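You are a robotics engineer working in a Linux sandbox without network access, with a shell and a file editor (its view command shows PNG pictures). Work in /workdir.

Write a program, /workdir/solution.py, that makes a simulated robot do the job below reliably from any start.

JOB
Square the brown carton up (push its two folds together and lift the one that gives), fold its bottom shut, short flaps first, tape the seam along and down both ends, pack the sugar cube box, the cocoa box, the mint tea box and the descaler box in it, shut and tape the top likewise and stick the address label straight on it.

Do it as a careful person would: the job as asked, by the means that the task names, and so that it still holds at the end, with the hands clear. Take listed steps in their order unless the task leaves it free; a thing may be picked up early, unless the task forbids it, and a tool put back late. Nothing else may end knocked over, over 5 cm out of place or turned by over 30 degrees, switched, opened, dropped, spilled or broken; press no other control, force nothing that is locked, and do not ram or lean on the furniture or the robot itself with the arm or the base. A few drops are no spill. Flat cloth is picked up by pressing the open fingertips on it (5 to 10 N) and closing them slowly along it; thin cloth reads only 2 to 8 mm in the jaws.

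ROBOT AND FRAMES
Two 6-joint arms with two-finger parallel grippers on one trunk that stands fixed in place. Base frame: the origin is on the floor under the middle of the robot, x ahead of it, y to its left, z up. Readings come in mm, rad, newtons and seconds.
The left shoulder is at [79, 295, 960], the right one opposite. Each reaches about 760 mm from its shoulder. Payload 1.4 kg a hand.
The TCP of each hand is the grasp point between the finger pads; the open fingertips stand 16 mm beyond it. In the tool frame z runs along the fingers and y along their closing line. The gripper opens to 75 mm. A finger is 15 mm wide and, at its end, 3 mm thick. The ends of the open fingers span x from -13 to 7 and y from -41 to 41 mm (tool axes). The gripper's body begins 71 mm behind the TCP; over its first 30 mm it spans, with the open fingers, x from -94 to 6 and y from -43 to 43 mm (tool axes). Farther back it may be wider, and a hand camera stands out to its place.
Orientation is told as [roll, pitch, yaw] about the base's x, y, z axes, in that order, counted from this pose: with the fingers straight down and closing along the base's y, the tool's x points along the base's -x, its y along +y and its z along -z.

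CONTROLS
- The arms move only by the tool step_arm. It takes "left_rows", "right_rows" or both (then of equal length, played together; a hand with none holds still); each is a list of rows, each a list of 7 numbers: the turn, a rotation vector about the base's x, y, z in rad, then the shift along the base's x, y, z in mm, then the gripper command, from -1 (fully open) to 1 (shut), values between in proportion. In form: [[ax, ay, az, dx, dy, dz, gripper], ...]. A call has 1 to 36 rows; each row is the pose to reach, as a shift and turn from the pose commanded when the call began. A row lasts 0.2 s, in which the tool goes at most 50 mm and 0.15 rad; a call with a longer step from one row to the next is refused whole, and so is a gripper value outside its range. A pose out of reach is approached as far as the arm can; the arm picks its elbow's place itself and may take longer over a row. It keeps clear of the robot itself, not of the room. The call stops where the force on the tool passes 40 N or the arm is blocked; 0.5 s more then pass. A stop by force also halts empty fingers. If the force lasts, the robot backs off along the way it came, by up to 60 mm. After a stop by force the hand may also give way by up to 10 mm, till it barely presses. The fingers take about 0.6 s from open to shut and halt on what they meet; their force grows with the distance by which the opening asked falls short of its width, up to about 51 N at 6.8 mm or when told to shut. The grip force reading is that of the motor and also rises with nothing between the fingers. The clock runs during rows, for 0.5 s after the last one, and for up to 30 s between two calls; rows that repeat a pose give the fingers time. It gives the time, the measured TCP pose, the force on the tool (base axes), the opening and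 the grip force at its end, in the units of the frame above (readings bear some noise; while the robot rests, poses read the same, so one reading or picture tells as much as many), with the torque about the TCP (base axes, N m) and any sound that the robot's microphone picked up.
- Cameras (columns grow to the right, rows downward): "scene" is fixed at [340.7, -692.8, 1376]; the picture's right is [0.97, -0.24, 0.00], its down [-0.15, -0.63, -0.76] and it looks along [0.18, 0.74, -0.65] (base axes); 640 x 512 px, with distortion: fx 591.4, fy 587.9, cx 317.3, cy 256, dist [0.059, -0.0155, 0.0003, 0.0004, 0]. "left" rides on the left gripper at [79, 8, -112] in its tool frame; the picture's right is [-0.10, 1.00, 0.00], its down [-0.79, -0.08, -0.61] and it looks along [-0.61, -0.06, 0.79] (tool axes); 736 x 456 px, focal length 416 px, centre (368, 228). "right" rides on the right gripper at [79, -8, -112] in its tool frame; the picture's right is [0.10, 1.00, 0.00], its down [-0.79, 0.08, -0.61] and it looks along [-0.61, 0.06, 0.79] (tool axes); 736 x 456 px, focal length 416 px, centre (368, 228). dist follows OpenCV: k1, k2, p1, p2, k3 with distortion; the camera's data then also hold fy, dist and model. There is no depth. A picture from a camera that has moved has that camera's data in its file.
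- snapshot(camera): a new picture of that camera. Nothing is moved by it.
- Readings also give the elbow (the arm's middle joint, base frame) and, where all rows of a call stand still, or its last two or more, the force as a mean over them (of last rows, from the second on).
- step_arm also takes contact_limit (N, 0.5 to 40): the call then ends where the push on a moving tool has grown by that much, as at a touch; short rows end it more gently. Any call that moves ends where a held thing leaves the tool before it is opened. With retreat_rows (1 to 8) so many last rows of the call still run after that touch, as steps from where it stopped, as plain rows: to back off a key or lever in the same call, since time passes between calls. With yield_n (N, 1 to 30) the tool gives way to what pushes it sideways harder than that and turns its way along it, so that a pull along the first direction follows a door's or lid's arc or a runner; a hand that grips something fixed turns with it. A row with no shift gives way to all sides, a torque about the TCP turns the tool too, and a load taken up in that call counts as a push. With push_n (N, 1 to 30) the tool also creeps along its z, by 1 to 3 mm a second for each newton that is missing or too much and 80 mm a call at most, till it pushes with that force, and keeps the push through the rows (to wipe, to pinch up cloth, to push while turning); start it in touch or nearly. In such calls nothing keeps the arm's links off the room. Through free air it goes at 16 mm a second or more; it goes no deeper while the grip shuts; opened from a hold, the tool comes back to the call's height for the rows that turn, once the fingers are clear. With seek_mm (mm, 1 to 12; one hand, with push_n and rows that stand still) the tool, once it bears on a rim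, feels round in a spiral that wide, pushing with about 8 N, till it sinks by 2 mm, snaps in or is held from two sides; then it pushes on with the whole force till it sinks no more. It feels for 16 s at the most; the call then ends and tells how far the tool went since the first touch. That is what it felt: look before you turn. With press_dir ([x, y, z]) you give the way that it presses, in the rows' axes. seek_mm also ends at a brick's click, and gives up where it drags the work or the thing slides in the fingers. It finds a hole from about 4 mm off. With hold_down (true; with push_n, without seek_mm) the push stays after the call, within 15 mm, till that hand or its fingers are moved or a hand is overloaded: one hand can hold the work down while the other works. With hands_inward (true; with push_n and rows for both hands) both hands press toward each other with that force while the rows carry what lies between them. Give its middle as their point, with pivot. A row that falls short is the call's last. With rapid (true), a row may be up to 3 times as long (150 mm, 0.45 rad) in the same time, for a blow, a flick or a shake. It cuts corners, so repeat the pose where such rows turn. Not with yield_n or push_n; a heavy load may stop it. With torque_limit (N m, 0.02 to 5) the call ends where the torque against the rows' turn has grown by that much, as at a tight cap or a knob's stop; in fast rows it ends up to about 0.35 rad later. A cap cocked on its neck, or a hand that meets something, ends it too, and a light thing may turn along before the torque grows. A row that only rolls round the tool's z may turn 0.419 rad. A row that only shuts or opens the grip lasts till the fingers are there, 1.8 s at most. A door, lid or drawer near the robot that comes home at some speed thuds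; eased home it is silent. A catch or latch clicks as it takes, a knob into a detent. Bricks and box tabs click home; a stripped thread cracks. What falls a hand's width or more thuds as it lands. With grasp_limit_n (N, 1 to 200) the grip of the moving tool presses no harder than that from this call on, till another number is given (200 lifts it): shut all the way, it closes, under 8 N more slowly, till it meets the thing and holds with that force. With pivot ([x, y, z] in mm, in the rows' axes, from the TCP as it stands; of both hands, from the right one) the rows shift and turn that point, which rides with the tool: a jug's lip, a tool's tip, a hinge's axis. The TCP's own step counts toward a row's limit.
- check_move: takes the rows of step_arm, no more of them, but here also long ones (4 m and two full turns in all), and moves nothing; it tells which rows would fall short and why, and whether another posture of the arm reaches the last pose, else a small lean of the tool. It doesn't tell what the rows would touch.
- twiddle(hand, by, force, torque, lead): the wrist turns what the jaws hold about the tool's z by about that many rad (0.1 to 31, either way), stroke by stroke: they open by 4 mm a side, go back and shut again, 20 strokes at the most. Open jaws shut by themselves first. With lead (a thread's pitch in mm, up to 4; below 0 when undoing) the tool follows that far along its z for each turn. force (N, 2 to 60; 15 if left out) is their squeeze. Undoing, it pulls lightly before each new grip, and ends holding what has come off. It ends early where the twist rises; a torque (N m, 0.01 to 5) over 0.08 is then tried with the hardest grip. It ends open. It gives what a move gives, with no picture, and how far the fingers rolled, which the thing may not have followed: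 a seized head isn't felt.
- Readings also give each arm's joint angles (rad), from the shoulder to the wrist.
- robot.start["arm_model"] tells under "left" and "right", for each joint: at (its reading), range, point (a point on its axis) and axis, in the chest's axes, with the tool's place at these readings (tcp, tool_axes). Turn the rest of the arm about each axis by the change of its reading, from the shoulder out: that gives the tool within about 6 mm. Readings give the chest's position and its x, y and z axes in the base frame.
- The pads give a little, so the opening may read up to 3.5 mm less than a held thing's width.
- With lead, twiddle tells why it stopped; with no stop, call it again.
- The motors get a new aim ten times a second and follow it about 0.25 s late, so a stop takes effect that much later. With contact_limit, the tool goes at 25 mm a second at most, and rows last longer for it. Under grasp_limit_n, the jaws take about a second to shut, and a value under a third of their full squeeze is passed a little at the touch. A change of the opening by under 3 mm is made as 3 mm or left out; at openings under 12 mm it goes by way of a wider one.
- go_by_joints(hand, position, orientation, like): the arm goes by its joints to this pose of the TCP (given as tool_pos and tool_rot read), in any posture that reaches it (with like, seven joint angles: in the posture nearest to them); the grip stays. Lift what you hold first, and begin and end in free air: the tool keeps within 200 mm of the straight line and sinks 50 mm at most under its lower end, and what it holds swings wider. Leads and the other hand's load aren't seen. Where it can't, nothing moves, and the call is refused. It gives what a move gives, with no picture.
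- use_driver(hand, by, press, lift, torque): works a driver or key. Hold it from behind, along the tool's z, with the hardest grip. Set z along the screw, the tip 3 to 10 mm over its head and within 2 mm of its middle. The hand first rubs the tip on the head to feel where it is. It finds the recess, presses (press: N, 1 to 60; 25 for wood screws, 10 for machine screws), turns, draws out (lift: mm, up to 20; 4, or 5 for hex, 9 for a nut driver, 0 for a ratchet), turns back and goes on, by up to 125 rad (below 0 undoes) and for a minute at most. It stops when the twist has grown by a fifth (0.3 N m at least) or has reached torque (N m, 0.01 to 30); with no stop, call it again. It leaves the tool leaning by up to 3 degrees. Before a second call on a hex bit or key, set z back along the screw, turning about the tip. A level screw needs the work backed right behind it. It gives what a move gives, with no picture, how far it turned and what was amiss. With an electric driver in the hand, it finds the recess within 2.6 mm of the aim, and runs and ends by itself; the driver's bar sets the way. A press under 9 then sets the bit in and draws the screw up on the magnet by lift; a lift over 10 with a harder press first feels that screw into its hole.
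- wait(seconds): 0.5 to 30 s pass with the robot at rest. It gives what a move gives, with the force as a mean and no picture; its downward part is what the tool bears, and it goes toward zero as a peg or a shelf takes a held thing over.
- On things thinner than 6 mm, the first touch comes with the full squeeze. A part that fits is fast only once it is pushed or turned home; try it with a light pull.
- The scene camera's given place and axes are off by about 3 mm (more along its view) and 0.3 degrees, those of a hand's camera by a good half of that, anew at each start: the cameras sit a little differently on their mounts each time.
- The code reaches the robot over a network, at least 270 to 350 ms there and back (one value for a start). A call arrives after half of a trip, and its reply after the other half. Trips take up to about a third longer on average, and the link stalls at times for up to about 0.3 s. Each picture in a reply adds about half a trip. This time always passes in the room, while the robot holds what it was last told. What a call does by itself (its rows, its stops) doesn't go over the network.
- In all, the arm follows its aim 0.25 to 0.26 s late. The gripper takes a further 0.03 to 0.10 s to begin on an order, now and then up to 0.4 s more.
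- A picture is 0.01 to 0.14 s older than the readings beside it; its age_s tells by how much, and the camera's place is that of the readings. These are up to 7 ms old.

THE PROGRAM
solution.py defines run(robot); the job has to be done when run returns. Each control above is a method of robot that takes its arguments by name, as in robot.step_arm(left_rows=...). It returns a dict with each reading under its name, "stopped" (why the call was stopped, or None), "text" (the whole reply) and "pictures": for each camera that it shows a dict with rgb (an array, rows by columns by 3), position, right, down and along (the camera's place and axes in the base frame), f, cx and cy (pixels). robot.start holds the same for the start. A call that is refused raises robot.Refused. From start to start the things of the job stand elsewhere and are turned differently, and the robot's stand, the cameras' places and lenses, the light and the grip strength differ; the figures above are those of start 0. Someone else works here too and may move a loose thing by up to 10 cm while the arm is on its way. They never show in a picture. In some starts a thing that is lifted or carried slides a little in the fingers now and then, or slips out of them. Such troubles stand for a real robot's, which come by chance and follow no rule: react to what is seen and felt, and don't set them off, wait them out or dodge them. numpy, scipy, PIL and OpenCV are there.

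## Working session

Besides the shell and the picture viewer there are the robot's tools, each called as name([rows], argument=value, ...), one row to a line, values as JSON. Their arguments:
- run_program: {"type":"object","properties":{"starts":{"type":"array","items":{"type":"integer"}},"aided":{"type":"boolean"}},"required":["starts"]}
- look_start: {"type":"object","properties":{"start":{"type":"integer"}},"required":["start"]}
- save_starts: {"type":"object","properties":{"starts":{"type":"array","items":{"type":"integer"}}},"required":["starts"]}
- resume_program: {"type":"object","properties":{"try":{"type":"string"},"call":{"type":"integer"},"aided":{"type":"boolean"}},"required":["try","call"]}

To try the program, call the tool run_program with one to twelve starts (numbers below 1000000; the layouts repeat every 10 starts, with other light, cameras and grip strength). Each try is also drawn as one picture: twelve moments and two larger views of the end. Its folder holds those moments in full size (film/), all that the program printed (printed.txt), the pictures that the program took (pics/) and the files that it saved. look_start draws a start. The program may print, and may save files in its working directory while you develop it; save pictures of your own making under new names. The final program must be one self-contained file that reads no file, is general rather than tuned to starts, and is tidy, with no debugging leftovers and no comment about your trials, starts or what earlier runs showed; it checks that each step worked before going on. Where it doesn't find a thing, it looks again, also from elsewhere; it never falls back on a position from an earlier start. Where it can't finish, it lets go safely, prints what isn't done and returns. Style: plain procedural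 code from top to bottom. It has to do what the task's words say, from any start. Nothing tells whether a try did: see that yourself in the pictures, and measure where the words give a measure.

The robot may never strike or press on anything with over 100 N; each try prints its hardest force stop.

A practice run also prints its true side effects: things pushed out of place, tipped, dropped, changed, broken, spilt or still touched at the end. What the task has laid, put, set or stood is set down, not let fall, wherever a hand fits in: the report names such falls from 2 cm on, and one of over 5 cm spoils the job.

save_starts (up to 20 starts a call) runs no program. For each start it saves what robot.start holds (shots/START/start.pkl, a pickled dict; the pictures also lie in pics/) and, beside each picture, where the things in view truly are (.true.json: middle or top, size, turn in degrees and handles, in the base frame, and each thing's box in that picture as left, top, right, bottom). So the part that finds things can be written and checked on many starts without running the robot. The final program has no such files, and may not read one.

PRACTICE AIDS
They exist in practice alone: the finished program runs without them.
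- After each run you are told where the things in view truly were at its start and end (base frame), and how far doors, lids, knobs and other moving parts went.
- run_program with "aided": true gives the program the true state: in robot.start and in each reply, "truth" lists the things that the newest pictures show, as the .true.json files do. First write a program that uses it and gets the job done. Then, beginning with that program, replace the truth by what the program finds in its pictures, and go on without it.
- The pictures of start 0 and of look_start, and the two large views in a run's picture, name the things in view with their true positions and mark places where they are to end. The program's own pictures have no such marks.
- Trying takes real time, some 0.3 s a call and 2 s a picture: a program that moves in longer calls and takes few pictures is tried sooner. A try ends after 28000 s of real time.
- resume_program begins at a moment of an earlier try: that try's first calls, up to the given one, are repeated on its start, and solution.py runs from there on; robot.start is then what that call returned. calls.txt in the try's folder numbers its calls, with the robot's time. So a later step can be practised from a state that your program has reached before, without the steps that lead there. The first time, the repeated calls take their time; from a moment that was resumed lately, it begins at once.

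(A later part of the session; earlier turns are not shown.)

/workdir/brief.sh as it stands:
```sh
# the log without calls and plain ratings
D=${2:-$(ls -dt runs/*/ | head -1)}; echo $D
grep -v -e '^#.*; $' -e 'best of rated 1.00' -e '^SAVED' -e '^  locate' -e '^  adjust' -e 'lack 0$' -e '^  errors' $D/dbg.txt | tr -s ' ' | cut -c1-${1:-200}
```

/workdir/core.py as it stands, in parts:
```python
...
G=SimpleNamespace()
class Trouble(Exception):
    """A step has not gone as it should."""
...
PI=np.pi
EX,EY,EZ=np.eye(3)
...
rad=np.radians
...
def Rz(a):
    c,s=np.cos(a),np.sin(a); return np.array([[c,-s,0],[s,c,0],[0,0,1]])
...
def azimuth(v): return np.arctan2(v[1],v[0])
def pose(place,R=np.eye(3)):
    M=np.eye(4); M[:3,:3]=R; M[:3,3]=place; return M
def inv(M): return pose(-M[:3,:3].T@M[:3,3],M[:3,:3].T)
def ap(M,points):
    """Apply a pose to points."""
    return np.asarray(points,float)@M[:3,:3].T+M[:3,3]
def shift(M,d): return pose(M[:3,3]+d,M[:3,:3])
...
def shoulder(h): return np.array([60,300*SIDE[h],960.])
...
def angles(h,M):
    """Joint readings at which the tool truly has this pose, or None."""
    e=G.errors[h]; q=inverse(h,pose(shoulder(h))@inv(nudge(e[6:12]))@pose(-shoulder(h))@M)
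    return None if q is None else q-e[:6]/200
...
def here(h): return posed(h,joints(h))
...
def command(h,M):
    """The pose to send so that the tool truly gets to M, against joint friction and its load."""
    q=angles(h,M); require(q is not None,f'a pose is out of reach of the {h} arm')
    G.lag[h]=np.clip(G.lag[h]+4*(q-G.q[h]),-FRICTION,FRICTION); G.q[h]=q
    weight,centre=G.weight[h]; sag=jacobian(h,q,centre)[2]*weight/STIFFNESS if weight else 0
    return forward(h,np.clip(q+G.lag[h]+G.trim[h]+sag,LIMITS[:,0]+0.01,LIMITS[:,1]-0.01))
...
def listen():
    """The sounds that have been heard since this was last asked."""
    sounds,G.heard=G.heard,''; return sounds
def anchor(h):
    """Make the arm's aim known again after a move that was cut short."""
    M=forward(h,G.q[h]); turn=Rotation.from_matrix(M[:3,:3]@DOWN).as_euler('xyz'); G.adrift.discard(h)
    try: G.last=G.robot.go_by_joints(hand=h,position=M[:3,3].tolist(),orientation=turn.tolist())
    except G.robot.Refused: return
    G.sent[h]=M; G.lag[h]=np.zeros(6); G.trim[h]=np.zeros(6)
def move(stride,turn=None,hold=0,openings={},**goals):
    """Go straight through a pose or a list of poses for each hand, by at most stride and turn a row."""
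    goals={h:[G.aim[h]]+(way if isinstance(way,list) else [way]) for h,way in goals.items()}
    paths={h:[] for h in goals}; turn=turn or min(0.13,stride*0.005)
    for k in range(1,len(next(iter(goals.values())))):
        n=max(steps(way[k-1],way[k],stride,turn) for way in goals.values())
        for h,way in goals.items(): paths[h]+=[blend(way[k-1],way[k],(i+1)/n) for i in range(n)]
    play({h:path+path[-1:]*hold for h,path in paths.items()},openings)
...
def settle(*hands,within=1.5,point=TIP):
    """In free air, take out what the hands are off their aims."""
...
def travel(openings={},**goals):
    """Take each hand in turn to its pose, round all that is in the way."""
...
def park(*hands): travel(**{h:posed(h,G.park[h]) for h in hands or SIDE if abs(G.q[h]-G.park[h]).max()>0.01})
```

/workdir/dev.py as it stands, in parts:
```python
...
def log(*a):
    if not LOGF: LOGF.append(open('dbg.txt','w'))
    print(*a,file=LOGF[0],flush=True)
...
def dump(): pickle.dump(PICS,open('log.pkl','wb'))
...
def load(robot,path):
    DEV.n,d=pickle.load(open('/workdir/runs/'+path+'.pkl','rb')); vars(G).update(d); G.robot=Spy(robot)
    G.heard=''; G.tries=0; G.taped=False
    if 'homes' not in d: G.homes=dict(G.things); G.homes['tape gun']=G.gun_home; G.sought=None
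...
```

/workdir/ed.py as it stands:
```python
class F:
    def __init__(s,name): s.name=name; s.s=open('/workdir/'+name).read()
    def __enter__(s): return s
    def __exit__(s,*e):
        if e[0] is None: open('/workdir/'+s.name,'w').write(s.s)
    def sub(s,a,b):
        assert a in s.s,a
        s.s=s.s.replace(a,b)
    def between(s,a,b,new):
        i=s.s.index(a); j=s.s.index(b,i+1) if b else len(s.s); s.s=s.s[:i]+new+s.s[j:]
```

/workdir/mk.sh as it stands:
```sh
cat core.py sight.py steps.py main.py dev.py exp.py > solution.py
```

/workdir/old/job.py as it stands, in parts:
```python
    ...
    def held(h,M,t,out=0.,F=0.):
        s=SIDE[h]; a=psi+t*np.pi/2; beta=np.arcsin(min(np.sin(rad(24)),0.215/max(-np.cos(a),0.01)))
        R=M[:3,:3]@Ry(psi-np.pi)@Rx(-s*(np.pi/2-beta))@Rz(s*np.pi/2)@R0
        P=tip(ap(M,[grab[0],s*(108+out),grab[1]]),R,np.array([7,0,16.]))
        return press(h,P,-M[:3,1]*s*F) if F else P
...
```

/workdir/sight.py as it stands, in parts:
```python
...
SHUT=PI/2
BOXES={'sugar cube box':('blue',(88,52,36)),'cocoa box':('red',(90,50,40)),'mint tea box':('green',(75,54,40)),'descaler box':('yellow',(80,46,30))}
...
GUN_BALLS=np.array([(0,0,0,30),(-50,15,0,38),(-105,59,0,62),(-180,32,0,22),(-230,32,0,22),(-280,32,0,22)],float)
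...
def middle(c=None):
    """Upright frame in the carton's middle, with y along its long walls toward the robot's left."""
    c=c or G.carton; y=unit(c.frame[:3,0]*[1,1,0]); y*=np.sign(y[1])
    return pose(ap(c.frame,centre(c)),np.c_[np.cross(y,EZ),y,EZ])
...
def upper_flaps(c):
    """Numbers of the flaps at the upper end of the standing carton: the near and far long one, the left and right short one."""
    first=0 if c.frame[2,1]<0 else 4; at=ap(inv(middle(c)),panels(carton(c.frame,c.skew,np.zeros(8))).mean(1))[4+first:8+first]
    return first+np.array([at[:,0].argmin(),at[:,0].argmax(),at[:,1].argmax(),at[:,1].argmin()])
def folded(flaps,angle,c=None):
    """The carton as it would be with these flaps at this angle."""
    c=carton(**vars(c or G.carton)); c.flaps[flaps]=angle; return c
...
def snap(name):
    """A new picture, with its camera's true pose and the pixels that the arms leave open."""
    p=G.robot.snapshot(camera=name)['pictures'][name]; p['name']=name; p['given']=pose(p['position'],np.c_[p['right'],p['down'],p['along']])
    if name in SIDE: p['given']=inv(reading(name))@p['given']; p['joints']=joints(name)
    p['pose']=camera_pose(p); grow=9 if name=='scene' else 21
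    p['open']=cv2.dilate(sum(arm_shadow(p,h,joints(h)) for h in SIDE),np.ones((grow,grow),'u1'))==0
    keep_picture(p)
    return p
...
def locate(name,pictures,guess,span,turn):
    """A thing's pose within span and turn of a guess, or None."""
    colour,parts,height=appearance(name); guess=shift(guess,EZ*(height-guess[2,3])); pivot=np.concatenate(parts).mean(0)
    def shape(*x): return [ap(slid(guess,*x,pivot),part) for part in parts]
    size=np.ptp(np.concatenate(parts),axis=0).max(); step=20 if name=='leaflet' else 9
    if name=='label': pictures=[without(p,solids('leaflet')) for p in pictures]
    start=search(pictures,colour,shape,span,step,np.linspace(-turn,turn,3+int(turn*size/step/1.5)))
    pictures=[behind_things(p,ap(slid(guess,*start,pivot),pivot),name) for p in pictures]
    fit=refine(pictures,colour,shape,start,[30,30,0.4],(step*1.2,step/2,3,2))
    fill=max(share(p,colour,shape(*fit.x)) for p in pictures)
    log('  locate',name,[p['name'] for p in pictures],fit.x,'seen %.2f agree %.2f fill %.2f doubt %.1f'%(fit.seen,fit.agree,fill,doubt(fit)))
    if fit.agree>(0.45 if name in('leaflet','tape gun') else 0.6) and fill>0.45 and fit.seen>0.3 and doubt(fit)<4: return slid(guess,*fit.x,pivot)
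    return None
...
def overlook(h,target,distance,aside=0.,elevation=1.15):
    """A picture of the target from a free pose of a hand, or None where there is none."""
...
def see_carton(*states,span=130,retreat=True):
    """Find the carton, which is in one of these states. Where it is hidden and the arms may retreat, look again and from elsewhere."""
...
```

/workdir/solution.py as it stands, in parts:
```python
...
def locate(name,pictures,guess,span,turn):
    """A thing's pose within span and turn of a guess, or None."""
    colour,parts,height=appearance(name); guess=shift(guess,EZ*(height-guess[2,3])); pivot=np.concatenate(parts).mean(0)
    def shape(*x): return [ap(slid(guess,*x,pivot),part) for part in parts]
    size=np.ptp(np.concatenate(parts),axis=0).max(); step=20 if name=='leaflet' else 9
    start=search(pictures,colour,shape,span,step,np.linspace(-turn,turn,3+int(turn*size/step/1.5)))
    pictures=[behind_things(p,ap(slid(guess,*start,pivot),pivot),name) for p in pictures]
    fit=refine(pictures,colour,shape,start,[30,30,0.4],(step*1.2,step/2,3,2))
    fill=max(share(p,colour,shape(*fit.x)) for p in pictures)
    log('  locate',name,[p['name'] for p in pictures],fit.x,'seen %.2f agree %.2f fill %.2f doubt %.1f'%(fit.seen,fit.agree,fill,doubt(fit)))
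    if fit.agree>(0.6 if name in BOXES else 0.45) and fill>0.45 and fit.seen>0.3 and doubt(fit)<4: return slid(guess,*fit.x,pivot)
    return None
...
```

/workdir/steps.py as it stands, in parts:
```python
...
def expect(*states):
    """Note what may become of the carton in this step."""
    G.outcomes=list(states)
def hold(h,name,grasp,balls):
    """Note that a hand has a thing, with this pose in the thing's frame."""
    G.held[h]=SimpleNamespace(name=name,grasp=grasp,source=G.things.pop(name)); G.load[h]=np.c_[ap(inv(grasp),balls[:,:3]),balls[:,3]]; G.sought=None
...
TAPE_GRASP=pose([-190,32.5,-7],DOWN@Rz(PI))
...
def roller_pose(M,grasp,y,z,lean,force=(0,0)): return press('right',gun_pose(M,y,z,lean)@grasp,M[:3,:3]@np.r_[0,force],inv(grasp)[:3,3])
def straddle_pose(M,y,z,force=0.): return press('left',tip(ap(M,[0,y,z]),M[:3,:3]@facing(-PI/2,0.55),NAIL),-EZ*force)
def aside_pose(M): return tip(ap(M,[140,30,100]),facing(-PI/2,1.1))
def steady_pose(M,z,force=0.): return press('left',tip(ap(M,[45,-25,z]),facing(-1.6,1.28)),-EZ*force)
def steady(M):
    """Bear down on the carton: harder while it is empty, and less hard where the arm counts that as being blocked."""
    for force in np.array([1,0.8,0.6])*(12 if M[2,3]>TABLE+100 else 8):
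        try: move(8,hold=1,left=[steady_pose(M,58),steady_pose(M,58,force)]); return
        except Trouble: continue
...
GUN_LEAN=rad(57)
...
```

```bash
cd /workdir && python3 - <<'E'
from ed import F
with F('sight.py') as f: f.sub("if fit.agree>(0.45 if name in('leaflet','tape gun') else 0.6) and","if fit.agree>(0.6 if name in BOXES else 0.45) and")
E
cat > tr.sh <<'E'
# tape runs of a try, compactly: $1 run, $2 stage
sed -n "/== $2 tape/,/^SAVED/p" runs/$1/dbg.txt | grep -v 'route\|best of\|locate\|^  carton' | awk '/straddle/{on=1} on{print} /seam \[/{on=0}' | sed 's/ w=[0-9.]*;//g; s/heard: //' | tr -s ' ' | cut -c1-${3:-150}
E
sh tr.sh 110_start47 21 | head -120
```

```text
 straddle [ 6.2 47.5 43.8]
#503 t=1369 R [ 657.5 -181.4 996.5] e=[ 2.7 0.2 -3.2] F=[ 6. -0.4 -3.9] 
#504 t=1370 R [ 654.9 -181. 998.8] e=[-0. 0.7 -0.8] F=[ 7.2 -0.2 -5.2] 
#505 t=1371 R [ 654.2 -181. 998.5] e=[-0.7 0.6 -1.2] F=[ 1. -0.3 -6.2] 
#506 t=1372 R [ 654.6 -181.4 1000.8] e=[-0.2 0.3 1.2] F=[ 0.7 -0.5 -6.6] 
#507 t=1377 R [ 644.3 -175.2 997.8] e=[ 24.1 -25.2 23.5] F=[ 4.8 -3.1 -3.9] 
 touch [-111.5 4.9]
#508 t=1380 R [ 645.1 -175. 1030.1] e=[ 24.1 -25. 18.6] F=[ 3.7 -2.9 -7.8] 
 corner [-111.3 37.5] 6
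#509 t=1381 R [ 642. -172.5 1041.2] e=[ 18.2 -19.5 17.5] F=[ 6.4 -2.4 -5.6] 
 corner [-112.3 47.4] 6
#510 t=1383 R [ 637.1 -168.9 1053.2] e=[ 12.2 -15.2 19.3] F=[ 2.3 -1.2 -5.2] 
 corner [-99.7 60.8] 6
#511 t=1384 R [ 622.8 -158.4 1052. ] e=[ 2. -1.2 26.5] F=[ 4.7 -0.8 0.1] 
 corner [-80. 60.1] 6
#512 t=1390 R [ 559.6 -113.3 1049.7] e=[12.1 -1.3 63.7] F=[ 4.6 -0.4 2.7] 
#513 t=1394 L [474.3 -47.6 893.3] e=[ 0.6 4.5 -13. ] F=[ 8.2 -6.6 1.2] 
#514 t=1398 L [586.8 62.3 900.2] e=[ 2.5 7.1 -8.3] F=[-5.3 -0.1 -0.4] 
#515 t=1406 R [ 440.2 -24.7 1037.5] e=[105.4 -74.4 93.9] F=[ 6. -0.2 2.8] 
#516 t=1413 R [349.4 46.7 992.4] e=[13.8 -2.3 48. ] F=[ 0.5 -1.4 -0.3] 
#517 t=1416 L [575.8 -48.6 867.9] e=[ 5.2 4.3 -1.6] F=[-5. 2.4 3.1] 
#518 t=1418 L [573.8 -52.2 869.9] e=[3. 0.8 0.5] F=[ 3. -0.1 2. ] 
#519 t=1419 L [568.8 -53.4 869.1] e=[-2.2 -0.5 -0.3] F=[ 5.1 -2. 0.3] 
#520 t=1420 L [569.5 -53.9 869.6] e=[-1.4 -0.9 0.3] F=[-5.7 1.7 1.2] 
#521 t=1423 L [567.8 -54.1 860.3] e=[ 12.5 -17.4 60.3] F=[-4. 1.6 10.3] 
 corner [81.2 58.1] 6
#522 t=1425 R [344.4 54.1 995.8] e=[ 4.5 2.9 39.1] F=[-0.7 0.4 -0.8] 
 corner [88.8 60.1] 6
#523 t=1426 R [338.2 58. 995.7] e=[ 4.1 2.1 36.2] F=[ 0.9 -1.2 -2.9] 
 corner [96.1 60.1] 6
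#524 t=1427 R [331.9 62.2 995.2] e=[ 3.2 1.9 34.9] F=[-0.7 -2.3 -0.5] 
 corner [103.8 59.4] 6
#525 t=1428 R [322.7 69.2 982. ] e=[-0.1 4.2 21. ] F=[ 0. -1.4 -2.1] 
 corner [119.4 42.2] 6
#526 t=1430 R [321.6 69.7 968.6] e=[-11.9 10. 4.2] F=[-2.2 1.2 -1.7] 
 corner [115.6 34.2] 6
#527 t=1434 R [322.3 71.1 933.5] e=[-17.1 17.4 0.9] F=[-3.2 2.1 0.1] ['rip, rip']
 down 113.40715249539366 1.7773371741442645 ['', '', ' rip, rip']
#528 t=1436 R [338. 59.5 953.5] e=[-13.3 11.9 1.8] F=[-3.4 4. -6.4] 
#529 t=1438 R [351. 50.3 972.8] e=[-15.8 14.2 5.8] F=[-4.1 2.3 -6.9] 
#530 t=1441 R [365.3 41.4 991.5] e=[-16.1 16. 11.6] F=[-5.1 3.7 -6. ] ['snap']
#531 t=1443 R [356.1 47.6 988.2] e=[ 0.7 -0.1 10.3] F=[ 0.4 -0.5 -6.6] 
#532 t=1445 L [566.7 -55.6 883.6] e=[-4.5 -2.6 -6.7] F=[ 5.9 -2.1 -1.6] 
#533 t=1452 L [232.1 521.2 997.9] e=[-2.4 -2.6 -5.9] F=[1.8 1.1 1.8] 
#534 t=1454 R [ 364.9 38.2 1082.3] e=[ 0.4 -2.4 6.3] F=[ 0.3 1.3 -7.8] 
#535 t=1466 R [ 503.6 -517.1 865.5] e=[ 0.7 -3.5 48.5] F=[ 0. 0. -3.8] 
#536 t=1467 R [ 502.5 -517.5 825.3] e=[-0.4 -3.9 8.2] F=[-2.2 0.3 -1.6] 
#537 t=1469 R [ 503.3 -516.9 802. ] e=[ 0.4 -3.3 10. ] F=[-0.1 -0.3 -1.7] 
#538 t=1470 R [ 503.3 -514. 792. ] e=[ 0.3 -0.4 0. ] F=[ 0.8 -1.5 -2.8] 
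#539 t=1472 R [ 504.1 -514.4 775.9] e=[ 1. -0.9 0.9] F=[ 0.1 0.2 -2.4] 
#540 t=1473 R [ 501. -514.9 769.5] e=[-2.2 -1.4 -2.5] F=[ 0.7 -0.9 3. ] 
#541 t=1475 R [ 500.8 -513.7 768.3] e=[-2.5 -0.2 -3.7] F=[ 0.2 -0.4 1.6] 
#542 t=1477 R [ 500.5 -513. 832.8] e=[-2.9 0.7 -9.2] F=[ 0.1 0.1 -1.3] 
#543 t=1481 R [ 178.6 -427.4 990.9] e=[ 0.7 -0.1 -1.8] F=[ 1.5 -1.7 1.4] 
 SEE carton [524. -88. 804.] 142 sk 89 [90 90 90 90 90 90 90 90]
 seam [0. 0. 0. 0. 0. 0. 0. 0. 0. 0. 0. 0. 0.]
 straddle [-0.1 52.8 44.6]
#574 t=1538 R [ 657.8 -178.8 990.2] e=[ 2.8 2. -9.6] F=[ 6.8 -1. -5.6] 
#575 t=1540 R [ 654.8 -181.6 1004.5] e=[-0.3 -0.8 4.9] F=[ 5.3 -0.6 -3. ] 
#576 t=1541 R [ 653.9 -180.2 1003.1] e=[-1.2 0.7 3.5] F=[-2.7 1.4 -3.4] 
#577 t=1542 R [ 653.8 -180. 1002.7] e=[-1.4 0.9 3.1] F=[-4.7 0.4 -3.2] 
#578 t=1546 R [ 645.4 -172.1 994.7] e=[ 24.9 -23. 20.5] F=[ 5.1 -2.9 -3.6] ['rip']
 touch [-111.5 1.8]
#579 t=1550 R [ 646.5 -171.6 1026.9] e=[ 25.1 -22.5 15.4] F=[ 4.3 -2.7 -6.4] ['rip, rip']
 corner [-111.4 34.1] 6
#580 t=1551 R [ 642.6 -170.9 1033.5] e=[ 18.4 -18.8 13.3] F=[11.5 -4.1 -6.8] 
 corner [-113.2 39.6] 6
#581 t=1552 R [ 643.5 -171. 1037.6] e=[ 17.8 -17.7 11.6] F=[ 0.8 -1.3 -9.6] 
 corner [-113.1 43.9] 6
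#582 t=1554 R [ 643.5 -171. 1040.7] e=[ 17.8 -17.8 10.3] F=[ 3.4 -1.5 -6.4] 
 corner [-112.9 47. ] 6
#583 t=1555 R [ 641.6 -168.1 1048.1] e=[ 16. -15. 14.5] F=[ 3.3 -0.8 -4.6] 
 corner [-105.7 55.1] 6
#584 t=1556 R [ 635.7 -166.5 1050.1] e=[ 15.2 -12.8 29.5] F=[ 8.1 -1.9 -2.2] ['rip']
 corner [-103.2 56.5] 6
#585 t=1557 R [ 634.7 -166.2 1051. ] e=[ 14.3 -11.5 30.2] F=[ 6.3 -2.2 -1.6] 
 corner [-104.2 57.1] 10
#586 t=1558 R [ 632.7 -165.6 1052.6] e=[ 14.7 -13.2 28.3] F=[ 3.9 -2.2 -2.8] 
 corner [-101.9 58.7] 6
#587 t=1560 R [ 632.8 -165.7 1052.6] e=[ 12.2 -10.5 29.8] F=[ 1.4 -1.3 -1.8] 
 corner [-102.4 58.7] 10
#588 t=1561 R [ 626.2 -155.3 1051.1] e=[ 8.2 -2.2 26. ] F=[ 7.4 -0.7 -0.7] 
 corner [-80.6 59.3] 6
#589 t=1567 R [ 562.1 -110.5 1050.1] e=[14.1 0.4 65.6] F=[ 3.7 -1.1 3.2] ['rip, rip, rip']
#590 t=1571 L [472.7 -50.8 904.7] e=[-1.8 -0.5 -1.4] F=[ 4.2 -4.5 0.5] 
#591 t=1575 L [586.1 57.6 915.3] e=[0.5 1.2 6.9] F=[-9. 1.1 -0.9] 
#592 t=1583 R [ 435.9 -13. 1037.2] e=[ 99.2 -64.5 94.4] F=[2.9 0.2 4.9] ['rip, rip, rip']
#593 t=1590 R [344.7 56.9 992.3] e=[ 7.3 5.9 48.6] F=[-0.7 -3.1 0.6] ['rip, rip']
#594 t=1593 L [571.5 -52.4 877.4] e=[ 0. -0.6 7.9] F=[0.9 0.1 2.3] 
#595 t=1594 L [571.6 -52.4 866.6] e=[ 0. -0.6 -2.9] F=[ 1.1 -0.7 0.8] 
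#596 t=1596 L [570.6 -52.2 867.8] e=[-1. -0.4 -1.7] F=[ 1.3 -2.2 -0.5] 
#597 t=1597 L [572.6 -51.9 868. ] e=[ 1.1 -0.1 -1.3] F=[ 1.1 -0.3 0.2] 
#598 t=1600 L [571.7 -52.2 861. ] e=[ 15.8 -16.6 60.9] F=[-8. 1.7 9.7] 
 corner [89.4 57.9] 6
#599 t=1601 R [339.8 61.4 993.7] e=[ 4.9 2.9 36.1] F=[ 0.5 -2.7 -1.8] 
 corner [95.9 58.9] 6
#600 t=1602 R [334.1 65.9 994. ] e=[ 4.1 3.4 34.6] F=[-0.2 -2.1 -1.7] 
 corner [103. 59.3] 6
#601 t=1604 R [324.9 70.5 974.7] e=[ 0.3 3.6 13.5] F=[-1.1 -1. -5.7] ['rip']
 corner [118.2 35.3] 6
#602 t=1609 R [322.7 74.4 927.4] e=[-18.1 18.7 -5.3] F=[-3.3 2. -0.8] ['rip, rip, snap, rip']
 down 113.62537787616347 -2.6924890283575422 [' rip rip, rip rip', ' rip, rip, rip rip, rip, rip rip, rip', ' rip rip, rip, snap, rip']
#603 t=1611 R [338.3 63.6 947.7] e=[-14.2 13.9 0.5] F=[-2.7 2.8 -6. ] 
#604 t=1613 R [352.9 52.4 963.4] e=[-14.9 14.2 0.8] F=[-2.8 3.1 -7.2] 
#605 t=1616 R [367.2 41.4 975.4] e=[-14.9 14. -0.5] F=[-4.2 1.8 -7.7] ['snap']
#606 t=1618 R [355.8 51.7 976.2] e=[-0.7 1.9 2.5] F=[ 1. -0.7 -6.2] 
#607 t=1620 L [570.1 -51.7 880.2] e=[ -1.5 0.1 -10.2] F=[ 0. -0.7 -2.2] 
#608 t=1626 L [ 236.2 525.2 1002.5] e=[ 2.1 1.8 -1.1] F=[2.7 2.1 0.4] 
#609 t=1628 R [ 365. 44.1 1076.2] e=[-0.5 1.2 4.7] F=[-2.2 -1.7 -7.5] 
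#610 t=1638 R [ 502.9 -514.3 822.7] e=[2.7 0.8 5.7] F=[-9.2 6. -4.5] 
#611 t=1639 R [ 502.6 -515.3 797.6] e=[ 2.4 -0.1 5.6] F=[ 0.1 0.1 -3.5] 
#612 t=1640 R [ 501.2 -513.4 791.6] e=[ 0.8 1.7 -0.4] F=[-5.3 3.7 -2. ] 
#613 t=1642 R [ 500.6 -515.3 792.5] e=[ 0.3 -0.1 0.5] F=[-2.6 1.8 -2.7] 
#614 t=1643 R [ 500.4 -516.2 775. ] e=[ 0. -1.1 0. ] F=[ 1. 0.4 -2.2] 
#615 t=1645 R [ 499.7 -517.1 770.7] e=[-0.8 -2. -1.3] F=[-1.1 1.1 1.4] 
#616 t=1647 R [ 498.2 -516.1 769.1] e=[-2.3 -1. -2.9] F=[-0.4 0.7 1.1] 
#617 t=1648 R [ 498.4 -515.7 833.8] e=[-2.3 -0.5 -8.2] F=[ 0.2 0.9 -1.8] 
#618 t=1652 R [ 177.8 -428. 992.8] e=[-0.2 -0.8 0.1] F=[ 2.9 -1.1 2. ] 
 SEE carton [523. -88. 804.] 142 sk 89 [90 90 90 90 90 90 90 90]
 seam [1. 1. 1. 1. 1. 1. 1. 1. 1. 1. 1. 1. 1.]
```

```bash
cd /workdir && cat > tc.py <<'E'
import sys,re,glob
for d in sorted(x for a in sys.argv[1:] for x in glob.glob(a)):
    on=0
    for l in open(d+'/dbg.txt'):
        l=' '.join(l.split())
        if l.startswith('=='): st=l.split()[1]
        if l.startswith('straddle'): on=1; out=[d[-11:].replace('_start','/'),st]; far=0
        if not on: continue
        num=lambda s: '/'.join(str(round(float(v))) for v in re.findall(r'-?\d+\.?\d*',s)[:2])
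        if l.startswith('touch'): out.append('T'+num(l))
        if l.startswith('corner'):
            if not far and float(l.split('[')[1].split()[0])>50: far=1; out.append('||')
            out.append(num(l))
        if l.startswith('down'): out.append('D'+num(l))
        if l[0]=='#' and 'heard' in l: out.append(''.join(w[0] for w in re.findall('rip|snap|thud',l.split('heard')[1])).replace('s','S'))
        if l.startswith(('seam','TROUBLE')): print(*out,'' if l.count('1.')==13 else l[:40]); on=0
E
python3 tc.py 'runs/110*' 'runs/10[4-9]*'
```

```text
106/32 9 r T-117/6 rr -116/35 -118/41 -117/43 -116/49 -110/60 -83/61 r r r r r r r r r r || 91/58 97/59 104/59 121/47 118/36 r rr D114/4 S 
108/32 9 r T-117/4 rr -116/31 -117/35 -117/38 -117/40 -117/46 -116/52 r -105/63 -87/62 r r r r r r r r r r || 86/59 91/60 94/58 r 96/59 103/59 105/59 121/47 118/37 r r r D112/5 S 
110/40 9 r T-113/4 rr -113/34 -113/40 -114/44 -114/47 -110/55 r -102/61 -92/62 rr rrr rrr || 87/60 93/60 98/60 102/60 108/60 122/48 118/42 r 117/39 rr D111/9 S 
110/40 21 r T-114/7 rr -114/40 -115/48 -106/60 -87/62 rrr rrr rrr || 88/61 94/62 100/62 104/62 110/60 122/45 118/39 D115/11 S seam [1. 1. 1. 1. 1. 1. 1. 1. 1. 1. 1. 1
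110/40 21 r T-114/6 rr -114/38 -115/45 -116/52 -106/65 -84/66 rrr rrr rrr || 89/63 94/63 99/63 104/63 116/58 r 114/57 114/58 116/57 113/58 114/57 115/57 116/57 116/56 122/41 rrr D113/9 S 
110/41 9 r T-116/4 rr -114/34 -116/39 -116/43 -115/45 -111/56 -89/60 rrr rrr rrr || 89/60 95/60 100/60 106/60 117/52 118/42 r 115/38 r D111/8 r S t TROUBLE the carton is not to be seen [('
110/42 9 r T-114/4 r -115/36 r -116/41 -115/45 -116/48 -116/52 -108/61 r -98/66 -90/66 rr rrr rrr || 91/61 96/60 r 103/60 108/61 124/46 120/37 rrr D115/5 S 
110/42 21 r T-116/6 rr -115/37 -117/41 -117/46 -117/50 -108/60 r -82/62 rr rrr rrr || 92/60 99/60 112/54 116/36 rrr D115/5 S 
110/43 9 r T-115/5 rr -114/36 -116/43 -116/47 -110/56 r -86/61 rrr rrr rr || 87/60 90/60 95/60 r 100/60 106/60 122/44 117/35 rrr D110/4 S 
110/43 21 r T-115/5 r -114/38 -114/47 -104/58 r -81/59 rr rrr rr r || 89/59 97/60 113/52 115/38 rr D113/2 S 
110/46 9 r T-116/8 rr -116/36 -116/44 -116/50 r -87/61 rrr rrr rrr || 86/59 92/60 r 97/60 102/60 112/54 110/54 109/54 110/54 111/54 116/48 r 115/49 115/47 116/40 114/38 r D109/7 r S 
110/46 21 r T-117/7 rr -116/39 -118/45 -116/52 -86/63 rrr rrr rrr || 88/61 94/62 100/61 112/56 116/46 r 116/39 rr D116/7 S 
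110/47 9 r T-111/4 rr -112/34 -112/40 -112/43 -112/46 -107/56 r -81/59 rrr rr rrr || 89/58 96/58 r 104/57 120/46 117/36 r D112/4 S 
110/47 21 T-112/5 -111/38 -112/47 -100/61 -80/60 || 81/58 89/60 96/60 104/59 119/42 116/34 rr D113/2 S seam [0. 0. 0. 0. 0. 0. 0. 0. 0. 0. 0. 0
110/47 21 r T-112/2 rr -111/34 -113/40 -113/44 -113/47 -106/55 r -103/56 -104/57 -102/59 -102/59 -81/59 rrr rrr rr || 89/58 96/59 103/59 r 118/35 rrSr D114/-3 S 
110/47 21 r T-112/5 rr -112/37 -113/48 -84/60 rrr r || 90/58 97/58 S 111/52 114/46 113/44 113/37 rr D112/1 S 
110/47 21 r T-112/4 r -112/38 -114/43 -113/48 -104/59 r -84/60 rrr rr rrr || 88/59 91/60 96/60 101/59 112/53 109/54 110/53 110/53 111/54 117/47 r 108/55 110/54 111/53 110/53 111/53 117/45 114/44 114/40 r TROUBLE the roller does not go round an 
110/48 9 r T-115/4 rr -114/32 -116/36 -116/40 -116/43 -116/44 -115/50 -85/61 rrr rrrr rr || 90/59 97/59 r 102/60 114/53 117/37 rr D109/4 r S 
110/49 9 r T-116/5 r -115/31 -117/36 r -116/37 -116/42 -116/42 -116/46 -116/46 -116/49 -116/50 -108/62 r -88/64 rrr rrr rrr || 91/59 96/60 r 103/59 110/60 126/42 121/36 rr D115/6 S seam [0.7 1. 1. 1. 1. 1. 1. 1. 1. 1. 1. 
```

```bash
cd /workdir && sh tr.sh 110_start47 21 | awk '/straddle/{n++} n==3' | sed -n 1,40p; grep SAVED runs/110_start4[07]/dbg.txt | grep ' 20 '; grep -n 'seam' runs/110_start40/dbg.txt
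```

```text
 straddle [ 0.5 65.7 44.6]
#646 t=1706 R [ 657. -179.4 992.5] e=[ 2.4 1.5 -7.3] F=[ 8.1 -1. -6.4] 
#647 t=1708 R [ 654.8 -182.3 1003.6] e=[ 0.1 -1.4 4.1] F=[ 5.9 0.3 -5.5] 
#648 t=1709 R [ 653.4 -181.4 999.2] e=[-1.3 -0.4 -0.4] F=[-2.3 0. -5.5] 
#649 t=1713 R [ 643.8 -170. 998.8] e=[ 23.6 -20.8 24.7] F=[ 6.6 -3.5 -3.2] ['rip']
 touch [-112. 5.3]
#650 t=1716 R [ 644.9 -170.9 1030.1] e=[ 23.9 -21.7 18.7] F=[ 3.5 -2.5 -7.2] ['rip, rip']
 corner [-111.9 36.9] 6
#651 t=1718 R [ 640.7 -170.2 1041.7] e=[ 16.4 -17.7 18.7] F=[ 2.9 -2.8 -3.8] 
 corner [-112.9 47.5] 6
#652 t=1719 R [ 630.8 -159.8 1051.5] e=[ 5.2 -6.4 17.4] F=[-2.4 -0.4 -5.6] 
 corner [-84. 60.4] 6
#653 t=1725 R [ 557.8 -109.1 1048.7] e=[10. 1.8 63.1] F=[ 5.8 -0.2 2.3] ['rip, rip, rip']
#654 t=1729 L [474.4 -50.8 906.4] e=[ 0.2 -1. 0.5] F=[ 5.6 -5. 0.6] 
#655 t=1733 L [587.8 58.3 915.8] e=[2.4 1.8 7.4] F=[-14.8 2. -1.2] 
#656 t=1741 R [ 432.3 -13.7 1036.1] e=[ 95.6 -65.7 92. ] F=[3.1 0.6 3.7] ['rip']
#657 t=1748 R [343.4 54.4 992.4] e=[ 6. 2.9 47.5] F=[-0.2 -1.3 -1.8] 
#658 t=1752 L [574.1 -50.2 878.4] e=[2.9 1.5 9.1] F=[-2.2 2.1 2.3] 
#659 t=1753 L [571.6 -51.3 871. ] e=[0.4 0.4 1.6] F=[0.5 1.3 1.1] 
#660 t=1754 L [569.2 -50.9 866. ] e=[-2.1 0.8 -3.4] F=[-6. 1.7 1.8] 
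#661 t=1756 L [571.6 -52.7 868.4] e=[ 0.2 -1. -1.1] F=[-6.9 2.7 1.5] 
#662 t=1759 L [572.9 -54.2 861.5] e=[ 17.1 -18.7 61.5] F=[-2.7 1.9 9.4] 
 corner [89.9 57.5] 6
#663 t=1760 R [337.9 61.5 993.4] e=[ 3.5 2.2 36.2] F=[-1.6 -2.6 1.3] 
 corner [97.3 58.3] 6
#664 t=1761 R [329.4 67.6 989.8] e=[ 0.5 3.8 30.8] F=[-2. -3. -1.] ['snap']
 corner [110.9 51.5] 6
#665 t=1763 R [324.8 71.9 979.8] e=[-10.1 12. 17.8] F=[-2.1 -1.2 -0.7] 
 corner [113.5 45.5] 6
#666 t=1764 R [325.5 72.6 978.2] e=[-12.3 12.9 12.1] F=[-2.3 -0.6 -1. ] 
 corner [113.2 44. ] 10
#667 t=1765 R [324.8 71.6 971.3] e=[-13.2 11.7 8.9] F=[-2.4 2.2 -0.4] 
 corner [113.1 37. ] 6
#668 t=1769 R [322.2 72.4 931. ] e=[-18.6 16.3 -1.5] F=[-1.9 1.9 -1.4] ['rip, rip']
 down 112.06700147063944 1.1831518115512267 [' rip rip, rip', ' rip, rip, rip rip', ' snap rip, rip']
#669 t=1772 R [338.6 61.7 954.8] e=[-15. 12.5 3.8] F=[-1.4 4.8 -6.6] 
#670 t=1774 R [352.6 50.4 970.2] e=[-16.3 12.7 3.8] F=[-3.1 2.4 -7.1] 
#671 t=1776 R [366.6 40.5 982. ] e=[-16.6 13.7 2.4] F=[-3.3 3.6 -8.4] ['snap']
#672 t=1778 R [356.3 49.3 982.3] e=[-1.3 0. 4.8] F=[ 0.6 -0.8 -6.7] 
#673 t=1781 L [567.2 -53.3 880.8] e=[-4.4 -1.6 -9.6] F=[-0.7 -0.2 -1.9] 
runs/110_start40/dbg.txt:SAVED 20 call 473
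runs/110_start47/dbg.txt:SAVED 20 call 476
265:== 9 tape the seam 45s 09:52:27
359:  seam [1. 1. 1. 1. 1. 1. 1. 1. 1. 1. 1. 1. 1.]
686:== 21 tape the seam 101s 10:00:08
775:  seam [1.  1.  1.  1.  1.  1.  1.  1.  1.  1.  1.  1.  0.4]
887:  seam [1. 1. 1. 1. 1. 1. 1. 1. 1. 1. 1. 1. 1.]
```

```bash
cd /workdir && sed -n '500,508p' runs/110_start47/calls.txt | cut -c1-300; sed -n '/== 21 tape/,/straddle/p' runs/110_start47/dbg.txt | head -40 | tr -s ' ' | cut -c1-170; ls runs/110_start47/pics | awk -F_ '$1>470 && $1<560' | grep png | tr '\n' ' '
```

```text
500 1365.2 s step_arm
501 1366.4 s step_arm
502 1366.7 s snapshot
503 1368.6 s step_arm
504 1369.8 s step_arm
505 1371.0 s step_arm
506 1372.2 s step_arm
507 1376.6 s step_arm
508 1379.6 s step_arm
== 21 tape the seam 107s 10:00:28
 best of rated 0.62 @12 place_for_taping.<locals>.ratings
#477 t=1318 R [ 443.3 -458.7 961.5] e=[ 4. -3.2 0.2] F=[-4.5 2.7 -3.5] w=75.0; 
 locate tape gun ['right'] [ 0.2 -1.4 0. ] seen 0.97 agree 0.96 fill 0.98 doubt 0.2
 SEE tape gun [ 666. -410. 779.] 42 err [9.6 4.4 0. ] 1.2
#479 t=1323 R [ 504.7 -515.6 843.9] e=[ 1.8 -2.2 1.9] F=[-3.2 1.4 0.1] w=50.1; 
#480 t=1324 R [ 501.7 -515.8 784.2] e=[-1.5 -2.3 0.2] F=[-0.5 0.5 1.3] w=50.1; 
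#481 t=1326 R [ 502.9 -514.3 782.9] e=[-0.2 -0.7 -1.1] F=[-4.2 1.9 1.7] w=50.1; 
#482 t=1327 R [ 501.8 -513.6 770.3] e=[-1.3 0. -1.7] F=[0.2 0. 1.5] w=50.1; 
#483 t=1328 R [ 502.1 -512.7 770.3] e=[-1. 0.9 -1.7] F=[-4.5 3.2 1.1] w=50.1; 
#484 t=1330 R [ 505.1 -513.5 773.1] e=[2.1 0.1 1.1] F=[ 2.2 -1.7 -0.8] w=50.1; 
#485 t=1331 R [ 500.8 -511.9 769.3] e=[-2.4 1.9 -2.7] F=[-2.6 2.7 1.1] w=50.1; 
#486 t=1333 R [ 500.5 -511.7 769.3] e=[-2.8 2. -2.7] F=[-2.8 1.7 0.4] w=21.8; 
#487 t=1335 R [ 505. -513.6 807.4] e=[ 2. 0.2 -4.6] F=[-0.8 0.2 -6.7] w=21.8; 
 route right 1 10 lack 0 
#488 t=1344 R [ 673.5 -193.8 1015.2] e=[1.2 1.2 5.5] F=[-6.9 0.1 -1.7] w=21.8; 
#489 t=1345 R [ 673.7 -193.9 1014.6] e=[1.4 1.1 5. ] F=[-2. -0.1 -2.8] w=21.8; 
#490 t=1351 L [484.9 -65.2 941.1] e=[-0.5 -4.6 2.3] F=[-1.2 2.1 -0.1] w=67.5; 
 carton ['scene'] [-0.3 0.6] [-0.1 0. 0. 0. 0. 0. ] seen 0.31 agree 1.00 doubt 0.6 cover 8312
 SEE carton [523. -89. 804.] 142 sk 89 [90 90 90 90 40 82 42 84] err [-2. -0.1 1.5] 0.1 true sk 89 [90 90 90 90 40 87 43 87] tilt 0
#492 t=1353 L [483.1 -65.9 924.8] e=[-2.5 -5.2 3.9] F=[-0.3 0. 1.7] w=67.5; 
#493 t=1354 L [484.1 -64.1 923.7] e=[-1.4 -3.5 2.8] F=[ 1.8 -3.2 3.5] w=67.5; 
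#494 t=1356 L [485.3 -62.7 923.7] e=[-0.2 -2. 2.9] F=[-4.3 2.1 -0.2] w=67.5; 
#495 t=1357 L [485.5 -63. 923.8] e=[ 0. -2.2 2.8] F=[-6.4 4.2 0.2] w=67.5; 
#496 t=1359 L [488.5 -58.8 905.5] e=[ 5.9 -0.5 2.7] F=[ 0.3 -0.4 3.1] w=64.7; 
#497 t=1361 L [489.6 -58. 897. ] e=[16.4 -8.4 22.5] F=[ 2.8 -2.1 7. ] w=60.8; 
#498 t=1362 L [489.3 -56.8 882.5] e=[ 26.4 -17. 35.1] F=[-6.9 3.9 6.1] w=51.5; 
#499 t=1364 L [489.4 -56.3 875.1] e=[ 33.9 -23.4 46.4] F=[ 1.4 -0.7 10.4] w=44.0; 
#500 t=1365 L [489. -55.3 865.9] e=[ 41.3 -29.6 53.4] F=[-0.2 -0.4 13. ] w=37.5; 
#501 t=1366 L [487.4 -55. 864.8] e=[ 47.3 -36.5 64.2] F=[ 2.4 -1.9 15.3] w=35.0; 
 straddle [ 6.2 47.5 43.8]
481_scene.png 484_scene.png 500_scene.png 502_scene.png 517_scene.png 519_right.png 532_scene.png 543_scene.png 
```

```bash
cd /workdir && cp exp.py exp_std.py && cat > exp.py <<'E'
def run(robot):
    DEV.keep=1
    try:
        load(robot,'110_start47/st_20'); G.last=robot.start; DEV.n=506
        G.things['tape gun']=pose([666,-410,779],Rz(rad(42))); hold('right','tape gun',TAPE_GRASP,GUN_BALLS); G.weight['right']=(4.5,ap(inv(TAPE_GRASP),[-125,50,0]))
        G.opening={'left':34,'right':0}; G.carton=folded(upper_flaps(G.carton),SHUT); see_carton(G.carton,retreat=False); M=middle(); grasp=TAPE_GRASP; axle=ap(inv(grasp),[0,0,0])
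        def roller(*at): return roller_pose(M,grasp,*at)
        def found(): return ap(inv(M)@here('right'),axle)
        for h,P in(('left',straddle_pose(M,45,52,13)),('right',roller(-128,6,0))):
            G.q[h]=angles(h,P); G.aim[h]=P; G.lag[h]=G.lag[h]*0; G.trim[h]=G.trim[h]*0; G.sent[h]=command(h,P)
        def tell(*a):
            R=(inv(M)@here('right')@inv(grasp))[:3,:3]; log('  >>',*a,found(),np.degrees(R[:,0]),np.degrees(R[:,2]),listen())
        tell('start')
        for force in(0,2,3,4,5,6,7,8,9):
            move(4,hold=2,right=roller(-119,6,0,(force,0))); tell(force); snap('scene')
        move(4,hold=1,right=roller(-119,36,0,(8,0))); tell('up'); snap('scene')
    except Exception: log(traceback.format_exc(limit=-4))
    dump()
E
sh mk.sh
```

```text
(no output)
```

resume_program(try="110_start47", call=506, aided=true)

```text
start 47: the program ran to its end; ended at 1398 s after 21 calls; force stops 0; side effects: parcel back top is still touched; parcel front top is still touched; parcel gun is still touched; picture: runs/121_start47/film.png
truly, at the start (base frame, mm): brown carton middle [528.0, -33.0, 752.0], turned -98.0 degrees; sugar cube box middle [405.0, 127.0, 768.0], turned 2.0 degrees; brown carton inside top [484.0, -27.0, 828.0], turned -98.0 degrees; cocoa box middle [400.0, 220.0, 770.0], turned -14.0 degrees; mint tea box middle [521.0, 132.0, 770.0], turned -21.0 degrees; descaler box middle [527.0, 240.0, 765.0], turned 16.0 degrees; address label middle [688.0, 152.0, 825.0], turned -100.0 degrees; brown carton back bottom flap middle [419.0, -169.0, 761.0], turned to 0.0 degrees (shut 90.0, open 0.0); brown carton right bottom flap middle [418.0, -199.0, 754.0], turned to -0.0 degrees (shut 90.0, open 0.0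); brown carton front bottom flap middle [440.0, -20.0, 752.0], turned to 0.0 degrees (shut 90.0, open 0.0); brown carton left bottom flap middle [448.0, 9.0, 758.0], turned to 0.0 degrees (shut 90.0, open 0.0); brown carton back wall middle [506.0, -181.0, 761.0], turned to 178.0 degrees (shut 90.0, open 0.0); brown carton right wall middle [502.0, -211.0, 754.0], turned to 2.0 degrees (shut 90.0, open 0.0); brown carton left wall middle [532.0, -3.0, 758.0], turned to 2.0 degrees (shut 90.0, open 0.0); brown carton back top flap middle [594.0, -194.0, 761.0], turned to 0.0 degrees (shut 90.0, open 0.0); brown carton right top flap middle [586.0, -223.0, 754.0], turned to -0.0 degrees (shut 90.0, open 0.0)
truly, at the end (base frame, mm): sugar cube box middle [465.0, -93.0, 775.0], turned -40.0 degrees; brown carton inside top [524.0, -87.0, 758.0], turned -38.0 degrees; cocoa box middle [509.0, -42.0, 777.0], turned -39.0 degrees; mint tea box middle [585.0, -90.0, 777.0], turned -41.0 degrees; descaler box middle [541.0, -147.0, 772.0], turned -41.0 degrees; address label middle [688.0, 152.0, 825.0], turned -100.0 degrees; brown carton left top flap middle [471.0, -45.0, 849.0], turned to 90.0 degrees (shut 90.0, open 0.0); brown carton back top flap middle [502.0, -119.0, 853.0], turned to 90.3 degrees (shut 90.0, open 0.0); brown carton front top flap middle [548.0, -57.0, 853.0], turned to 89.9 degrees (shut 90.0, open 0.0); red tape gun middle [655.0, -203.0, 979.0], turned 173.0 degrees; brown carton left wall middle [440.0, -22.0, 802.0], turned to 89.2 degrees (shut 90.0, open 0.0); brown carton back wall middle [478.0, -149.0, 802.0], turned to 90.8 degrees (shut 90.0, open 0.0); brown carton right top flap middle [579.0, -130.0, 849.0], turned to 90.0 degrees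 (shut 90.0, open 0.0); brown carton left bottom flap middle [471.0, -46.0, 755.0], turned to 89.7 degrees (shut 90.0, open 0.0); brown carton back bottom flap middle [502.0, -119.0, 752.0], turned to 90.0 degrees (shut 90.0, open 0.0); brown carton front bottom flap middle [548.0, -57.0, 752.0], turned to 90.0 degrees (shut 90.0, open 0.0)
truly, parts that move: brown carton back bottom flap turns from 90 (shut) to 0 (open) degrees: 0 at the start, -1.5 to 90.6 on the way, 90 at the end; brown carton right bottom flap turns from 90 (shut) to 0 (open) degrees: -0 at the start, -0 to 165.9 on the way, 89.7 at the end; brown carton front bottom flap turns from 90 (shut) to 0 (open) degrees: 0 at the start, -1.5 to 90.5 on the way, 90 at the end; brown carton left bottom flap turns from 90 (shut) to 0 (open) degrees: 0 at the start, 0 to 162.1 on the way, 89.7 at the end; brown carton back wall turns from 90 (shut) to 0 (open) degrees: 178 at the start, 45 to 178 on the way, 90.8 at the end; brown carton right wall turns from 90 (shut) to 0 (open) degrees: 2 at the start, 2 to 135 on the way, 89.2 at the end; brown carton left wall turns from 90 (shut) to 0 (open) degrees: 2 at the start, 2 to 135 on the way, 89.2 at the end; brown carton back top flap turns from 90 (shut) to 0 (open) degrees: 0 at the start, -2.4 to 90.3 on the way, 90.3 at the end
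```

```bash
cd /workdir; sh brief.sh 200
```

```text
runs/121_start47/
 carton ['scene'] [-0.3 1.6] [-0.2 0. ] seen 0.22 agree 1.00 doubt 0.7 cover 4661
 >> start [ 0.6 -128. 7. ] [ 0.1 -0.1 -57.3] [-57.3 0.1 -0.1] 
 >> 0 [ 1. -120.8 14.7] [ 0.3 -0.7 -57.3] [-57.3 -0.3 -0.3] 
 >> 2 [ 0. -115.7 13.2] [ 0.1 -0.1 -57.3] [-57.3 -0.8 -0.1] 
 >> 3 [ 0. -114.1 12.3] [ -0. 0.1 -57.3] [-57.3 -0.8 0. ] 
#514 t=1382 R [ 643.4 -172.6 1003.7] e=[ 17.3 -17.5 24.9] F=[ 6.4 -2.9 -2.9] w=21.8; ['heard: rip']
 >> 4 [ -0.6 -112.2 10.2] [ -0.1 0.4 -57.3] [-57.3 -1. 0.1] rip
 >> 5 [ -0.5 -110.9 10. ] [ -0.1 0.6 -57.3] [-57.3 -1. 0.1] 
 >> 6 [ -0.9 -110.2 9.6] [ -0.2 0.8 -57.3] [-57.3 -1. 0.2] 
 >> 7 [ -0.9 -109.3 9.7] [ -0.2 1. -57.3] [-57.3 -1. 0.2] 
 >> 8 [ -0.8 -106.9 9.3] [ -0.4 1.3 -57.3] [-57.3 -1.1 0.3] 
#524 t=1394 R [ 641.3 -170.3 1001. ] e=[ 45.7 -38.8 43.4] F=[ 7.5 -5. -4. ] w=22.1; ['heard: rip']
 >> 9 [ -1.6 -104. 8.6] [ -0.5 1.9 -57.3] [-57.3 -1.2 0.5] rip
#526 t=1397 R [ 643.2 -171.7 1027.4] e=[ 40.1 -35.9 34.3] F=[ 7.1 -4.8 -7.7] w=22.1; ['heard: rip, rip']
 >> up [ -2.4 -105.6 35.2] [ -0.8 2.2 -57.2] [-57.3 -0.9 0.8] rip, rip
```

```bash
cd /workdir && cat > exp.py <<'E'
def run(robot):
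    DEV.keep=1
    try:
        load(robot,'110_start47/st_20'); G.last=robot.start; DEV.n=506
        G.things['tape gun']=pose([666,-410,779],Rz(rad(42))); hold('right','tape gun',TAPE_GRASP,GUN_BALLS); G.weight['right']=(4.5,ap(inv(TAPE_GRASP),[-125,50,0]))
        G.opening={'left':34,'right':0}; G.carton=folded(upper_flaps(G.carton),SHUT); see_carton(G.carton,retreat=False); M=middle(); grasp=TAPE_GRASP; axle=ap(inv(grasp),[0,0,0])
        def roller(*at): return roller_pose(M,grasp,*at)
        for h,P in(('left',straddle_pose(M,45,52,13)),('right',roller(-128,6,0))):
            G.q[h]=angles(h,P); G.aim[h]=P; G.lag[h]=G.lag[h]*0; G.trim[h]=G.trim[h]*0; G.sent[h]=command(h,P)
        for k in range(6):
            try: run_gun_x(k==0)
            except Trouble as t: log('TROUBLE',t); anchor('right'); move(12,right=shift(G.aim['right'],EZ*80)); move(12,left=shift(G.aim['left'],EZ*100))
            park('left'); travel(right=roller(-200,60,0)); see_carton(G.carton,retreat=False); M=middle(); log('  seam')
    except Exception: log(traceback.format_exc(limit=-4))
    dump()
def run_gun_x(begun):
    M=middle(); grasp=G.held['right'].grasp; axle=ap(inv(grasp),[0,0,0]); push=5; down=8; tail=6
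    shut=folded(upper_flaps(G.carton),SHUT); expect(shut)
    def roller(*at): return roller_pose(M,grasp,*at)
    def found(): return ap(inv(M)@here('right'),axle)[1:]
    def round_corner(start,lean):
        def normal(a): return np.array([np.sin(a),np.cos(a)])
        place=first=found(); lead=6
        for _ in range(18):
            sunk=(first-place)@normal(start); log('  corner',place,lead)
            if sunk>20: return
            a=start+np.arccos(np.clip(1-(sunk-1)/17,0,1)); onward=normal(a+PI/2)
            move(8,hold=1,right=roller(*(place+lead*onward),lean,0.5*onward-3.5*normal(min(a+0.3*(sunk>3),start+PI/2))))
            lead=lead+4 if(found()-place)@onward<2.5 else 6; place=found()
        raise Trouble('the roller does not go round an edge')
    if not begun:
        travel({'left':34},right=roller(-150,tail+10,0),left=straddle_pose(M,45,118)); move(10,left=straddle_pose(M,45,60)); settle('left'); move(8,hold=1,left=[straddle_pose(M,45,52),straddle_pose(M,45,52,13)])
    log('  straddle'); move(10,right=roller(-128,tail,0)); settle('right',point=axle); listen()
    move(4,hold=2,right=[roller(-119,tail,0),roller(-119,tail,0,(push,0))]); log('  touch',found())
    move(4,hold=1,right=roller(-119,42,0,(push,0))); round_corner(-PI/2,0); top=found()[1]; sounds=[listen()]
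    move(5,hold=1,right=[roller(y,top,0,(0,-down)) for y in(-80,-10)])
    move(10,left=[straddle_pose(M,45,50,4),straddle_pose(M,45,52),straddle_pose(M,60,85)]); travel({'left':0},left=aside_pose(M)); snap('scene')
    for ts in((.1,.2,.3),(.4,.5),(.6,.7,.8),(.9,1)): move(5,0.04,1,right=[roller(95*t-10,top,GUN_LEAN*t,(0,-down)) for t in ts]); log('  corner',found())
    move(5,hold=1,right=roller(92,top,GUN_LEAN,(0,-push))); snap('scene')
    move(12,left=[steady_pose(M,z) for z in(90,64)]); settle('left'); steady(M)
    sounds.append(listen()); round_corner(0,GUN_LEAN); y,z=found()
    move(4,hold=1,right=[roller(min(y,121),z,GUN_LEAN,(-push,0)),roller(121,tail-5,GUN_LEAN,(-push,0))]); y,z=found(); sounds.append(listen()); log('  down',y,z,sounds)
    for lean in rad([50,43,36,29,22]):
        move(4,0.04,1,right=roller(y+max(0,rad(42)-lean)*26,z,lean,(-3,0)))
        if 'snap' in listen(): break
    move(6,right=roller(y+18,z,lean)); move(12,left=[steady_pose(M,z) for z in(58,85)]); park('left'); move(12,right=roller(y+25,z+90,rad(30)))
    travel(right=roller(-200,60,0)); target=ap(M,[0,108,25]); overlook('left',target,230,azimuth(-M[:3,1])-azimuth(target-shoulder('left')),0.6)
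E
sh mk.sh; sed -i "s/if l.startswith('==')/st=''\n        if l.startswith('==')/" tc.py; sed -i "s/^        st=''$/        st=locals().get('st','')/" tc.py
```

```text
(no output)
```

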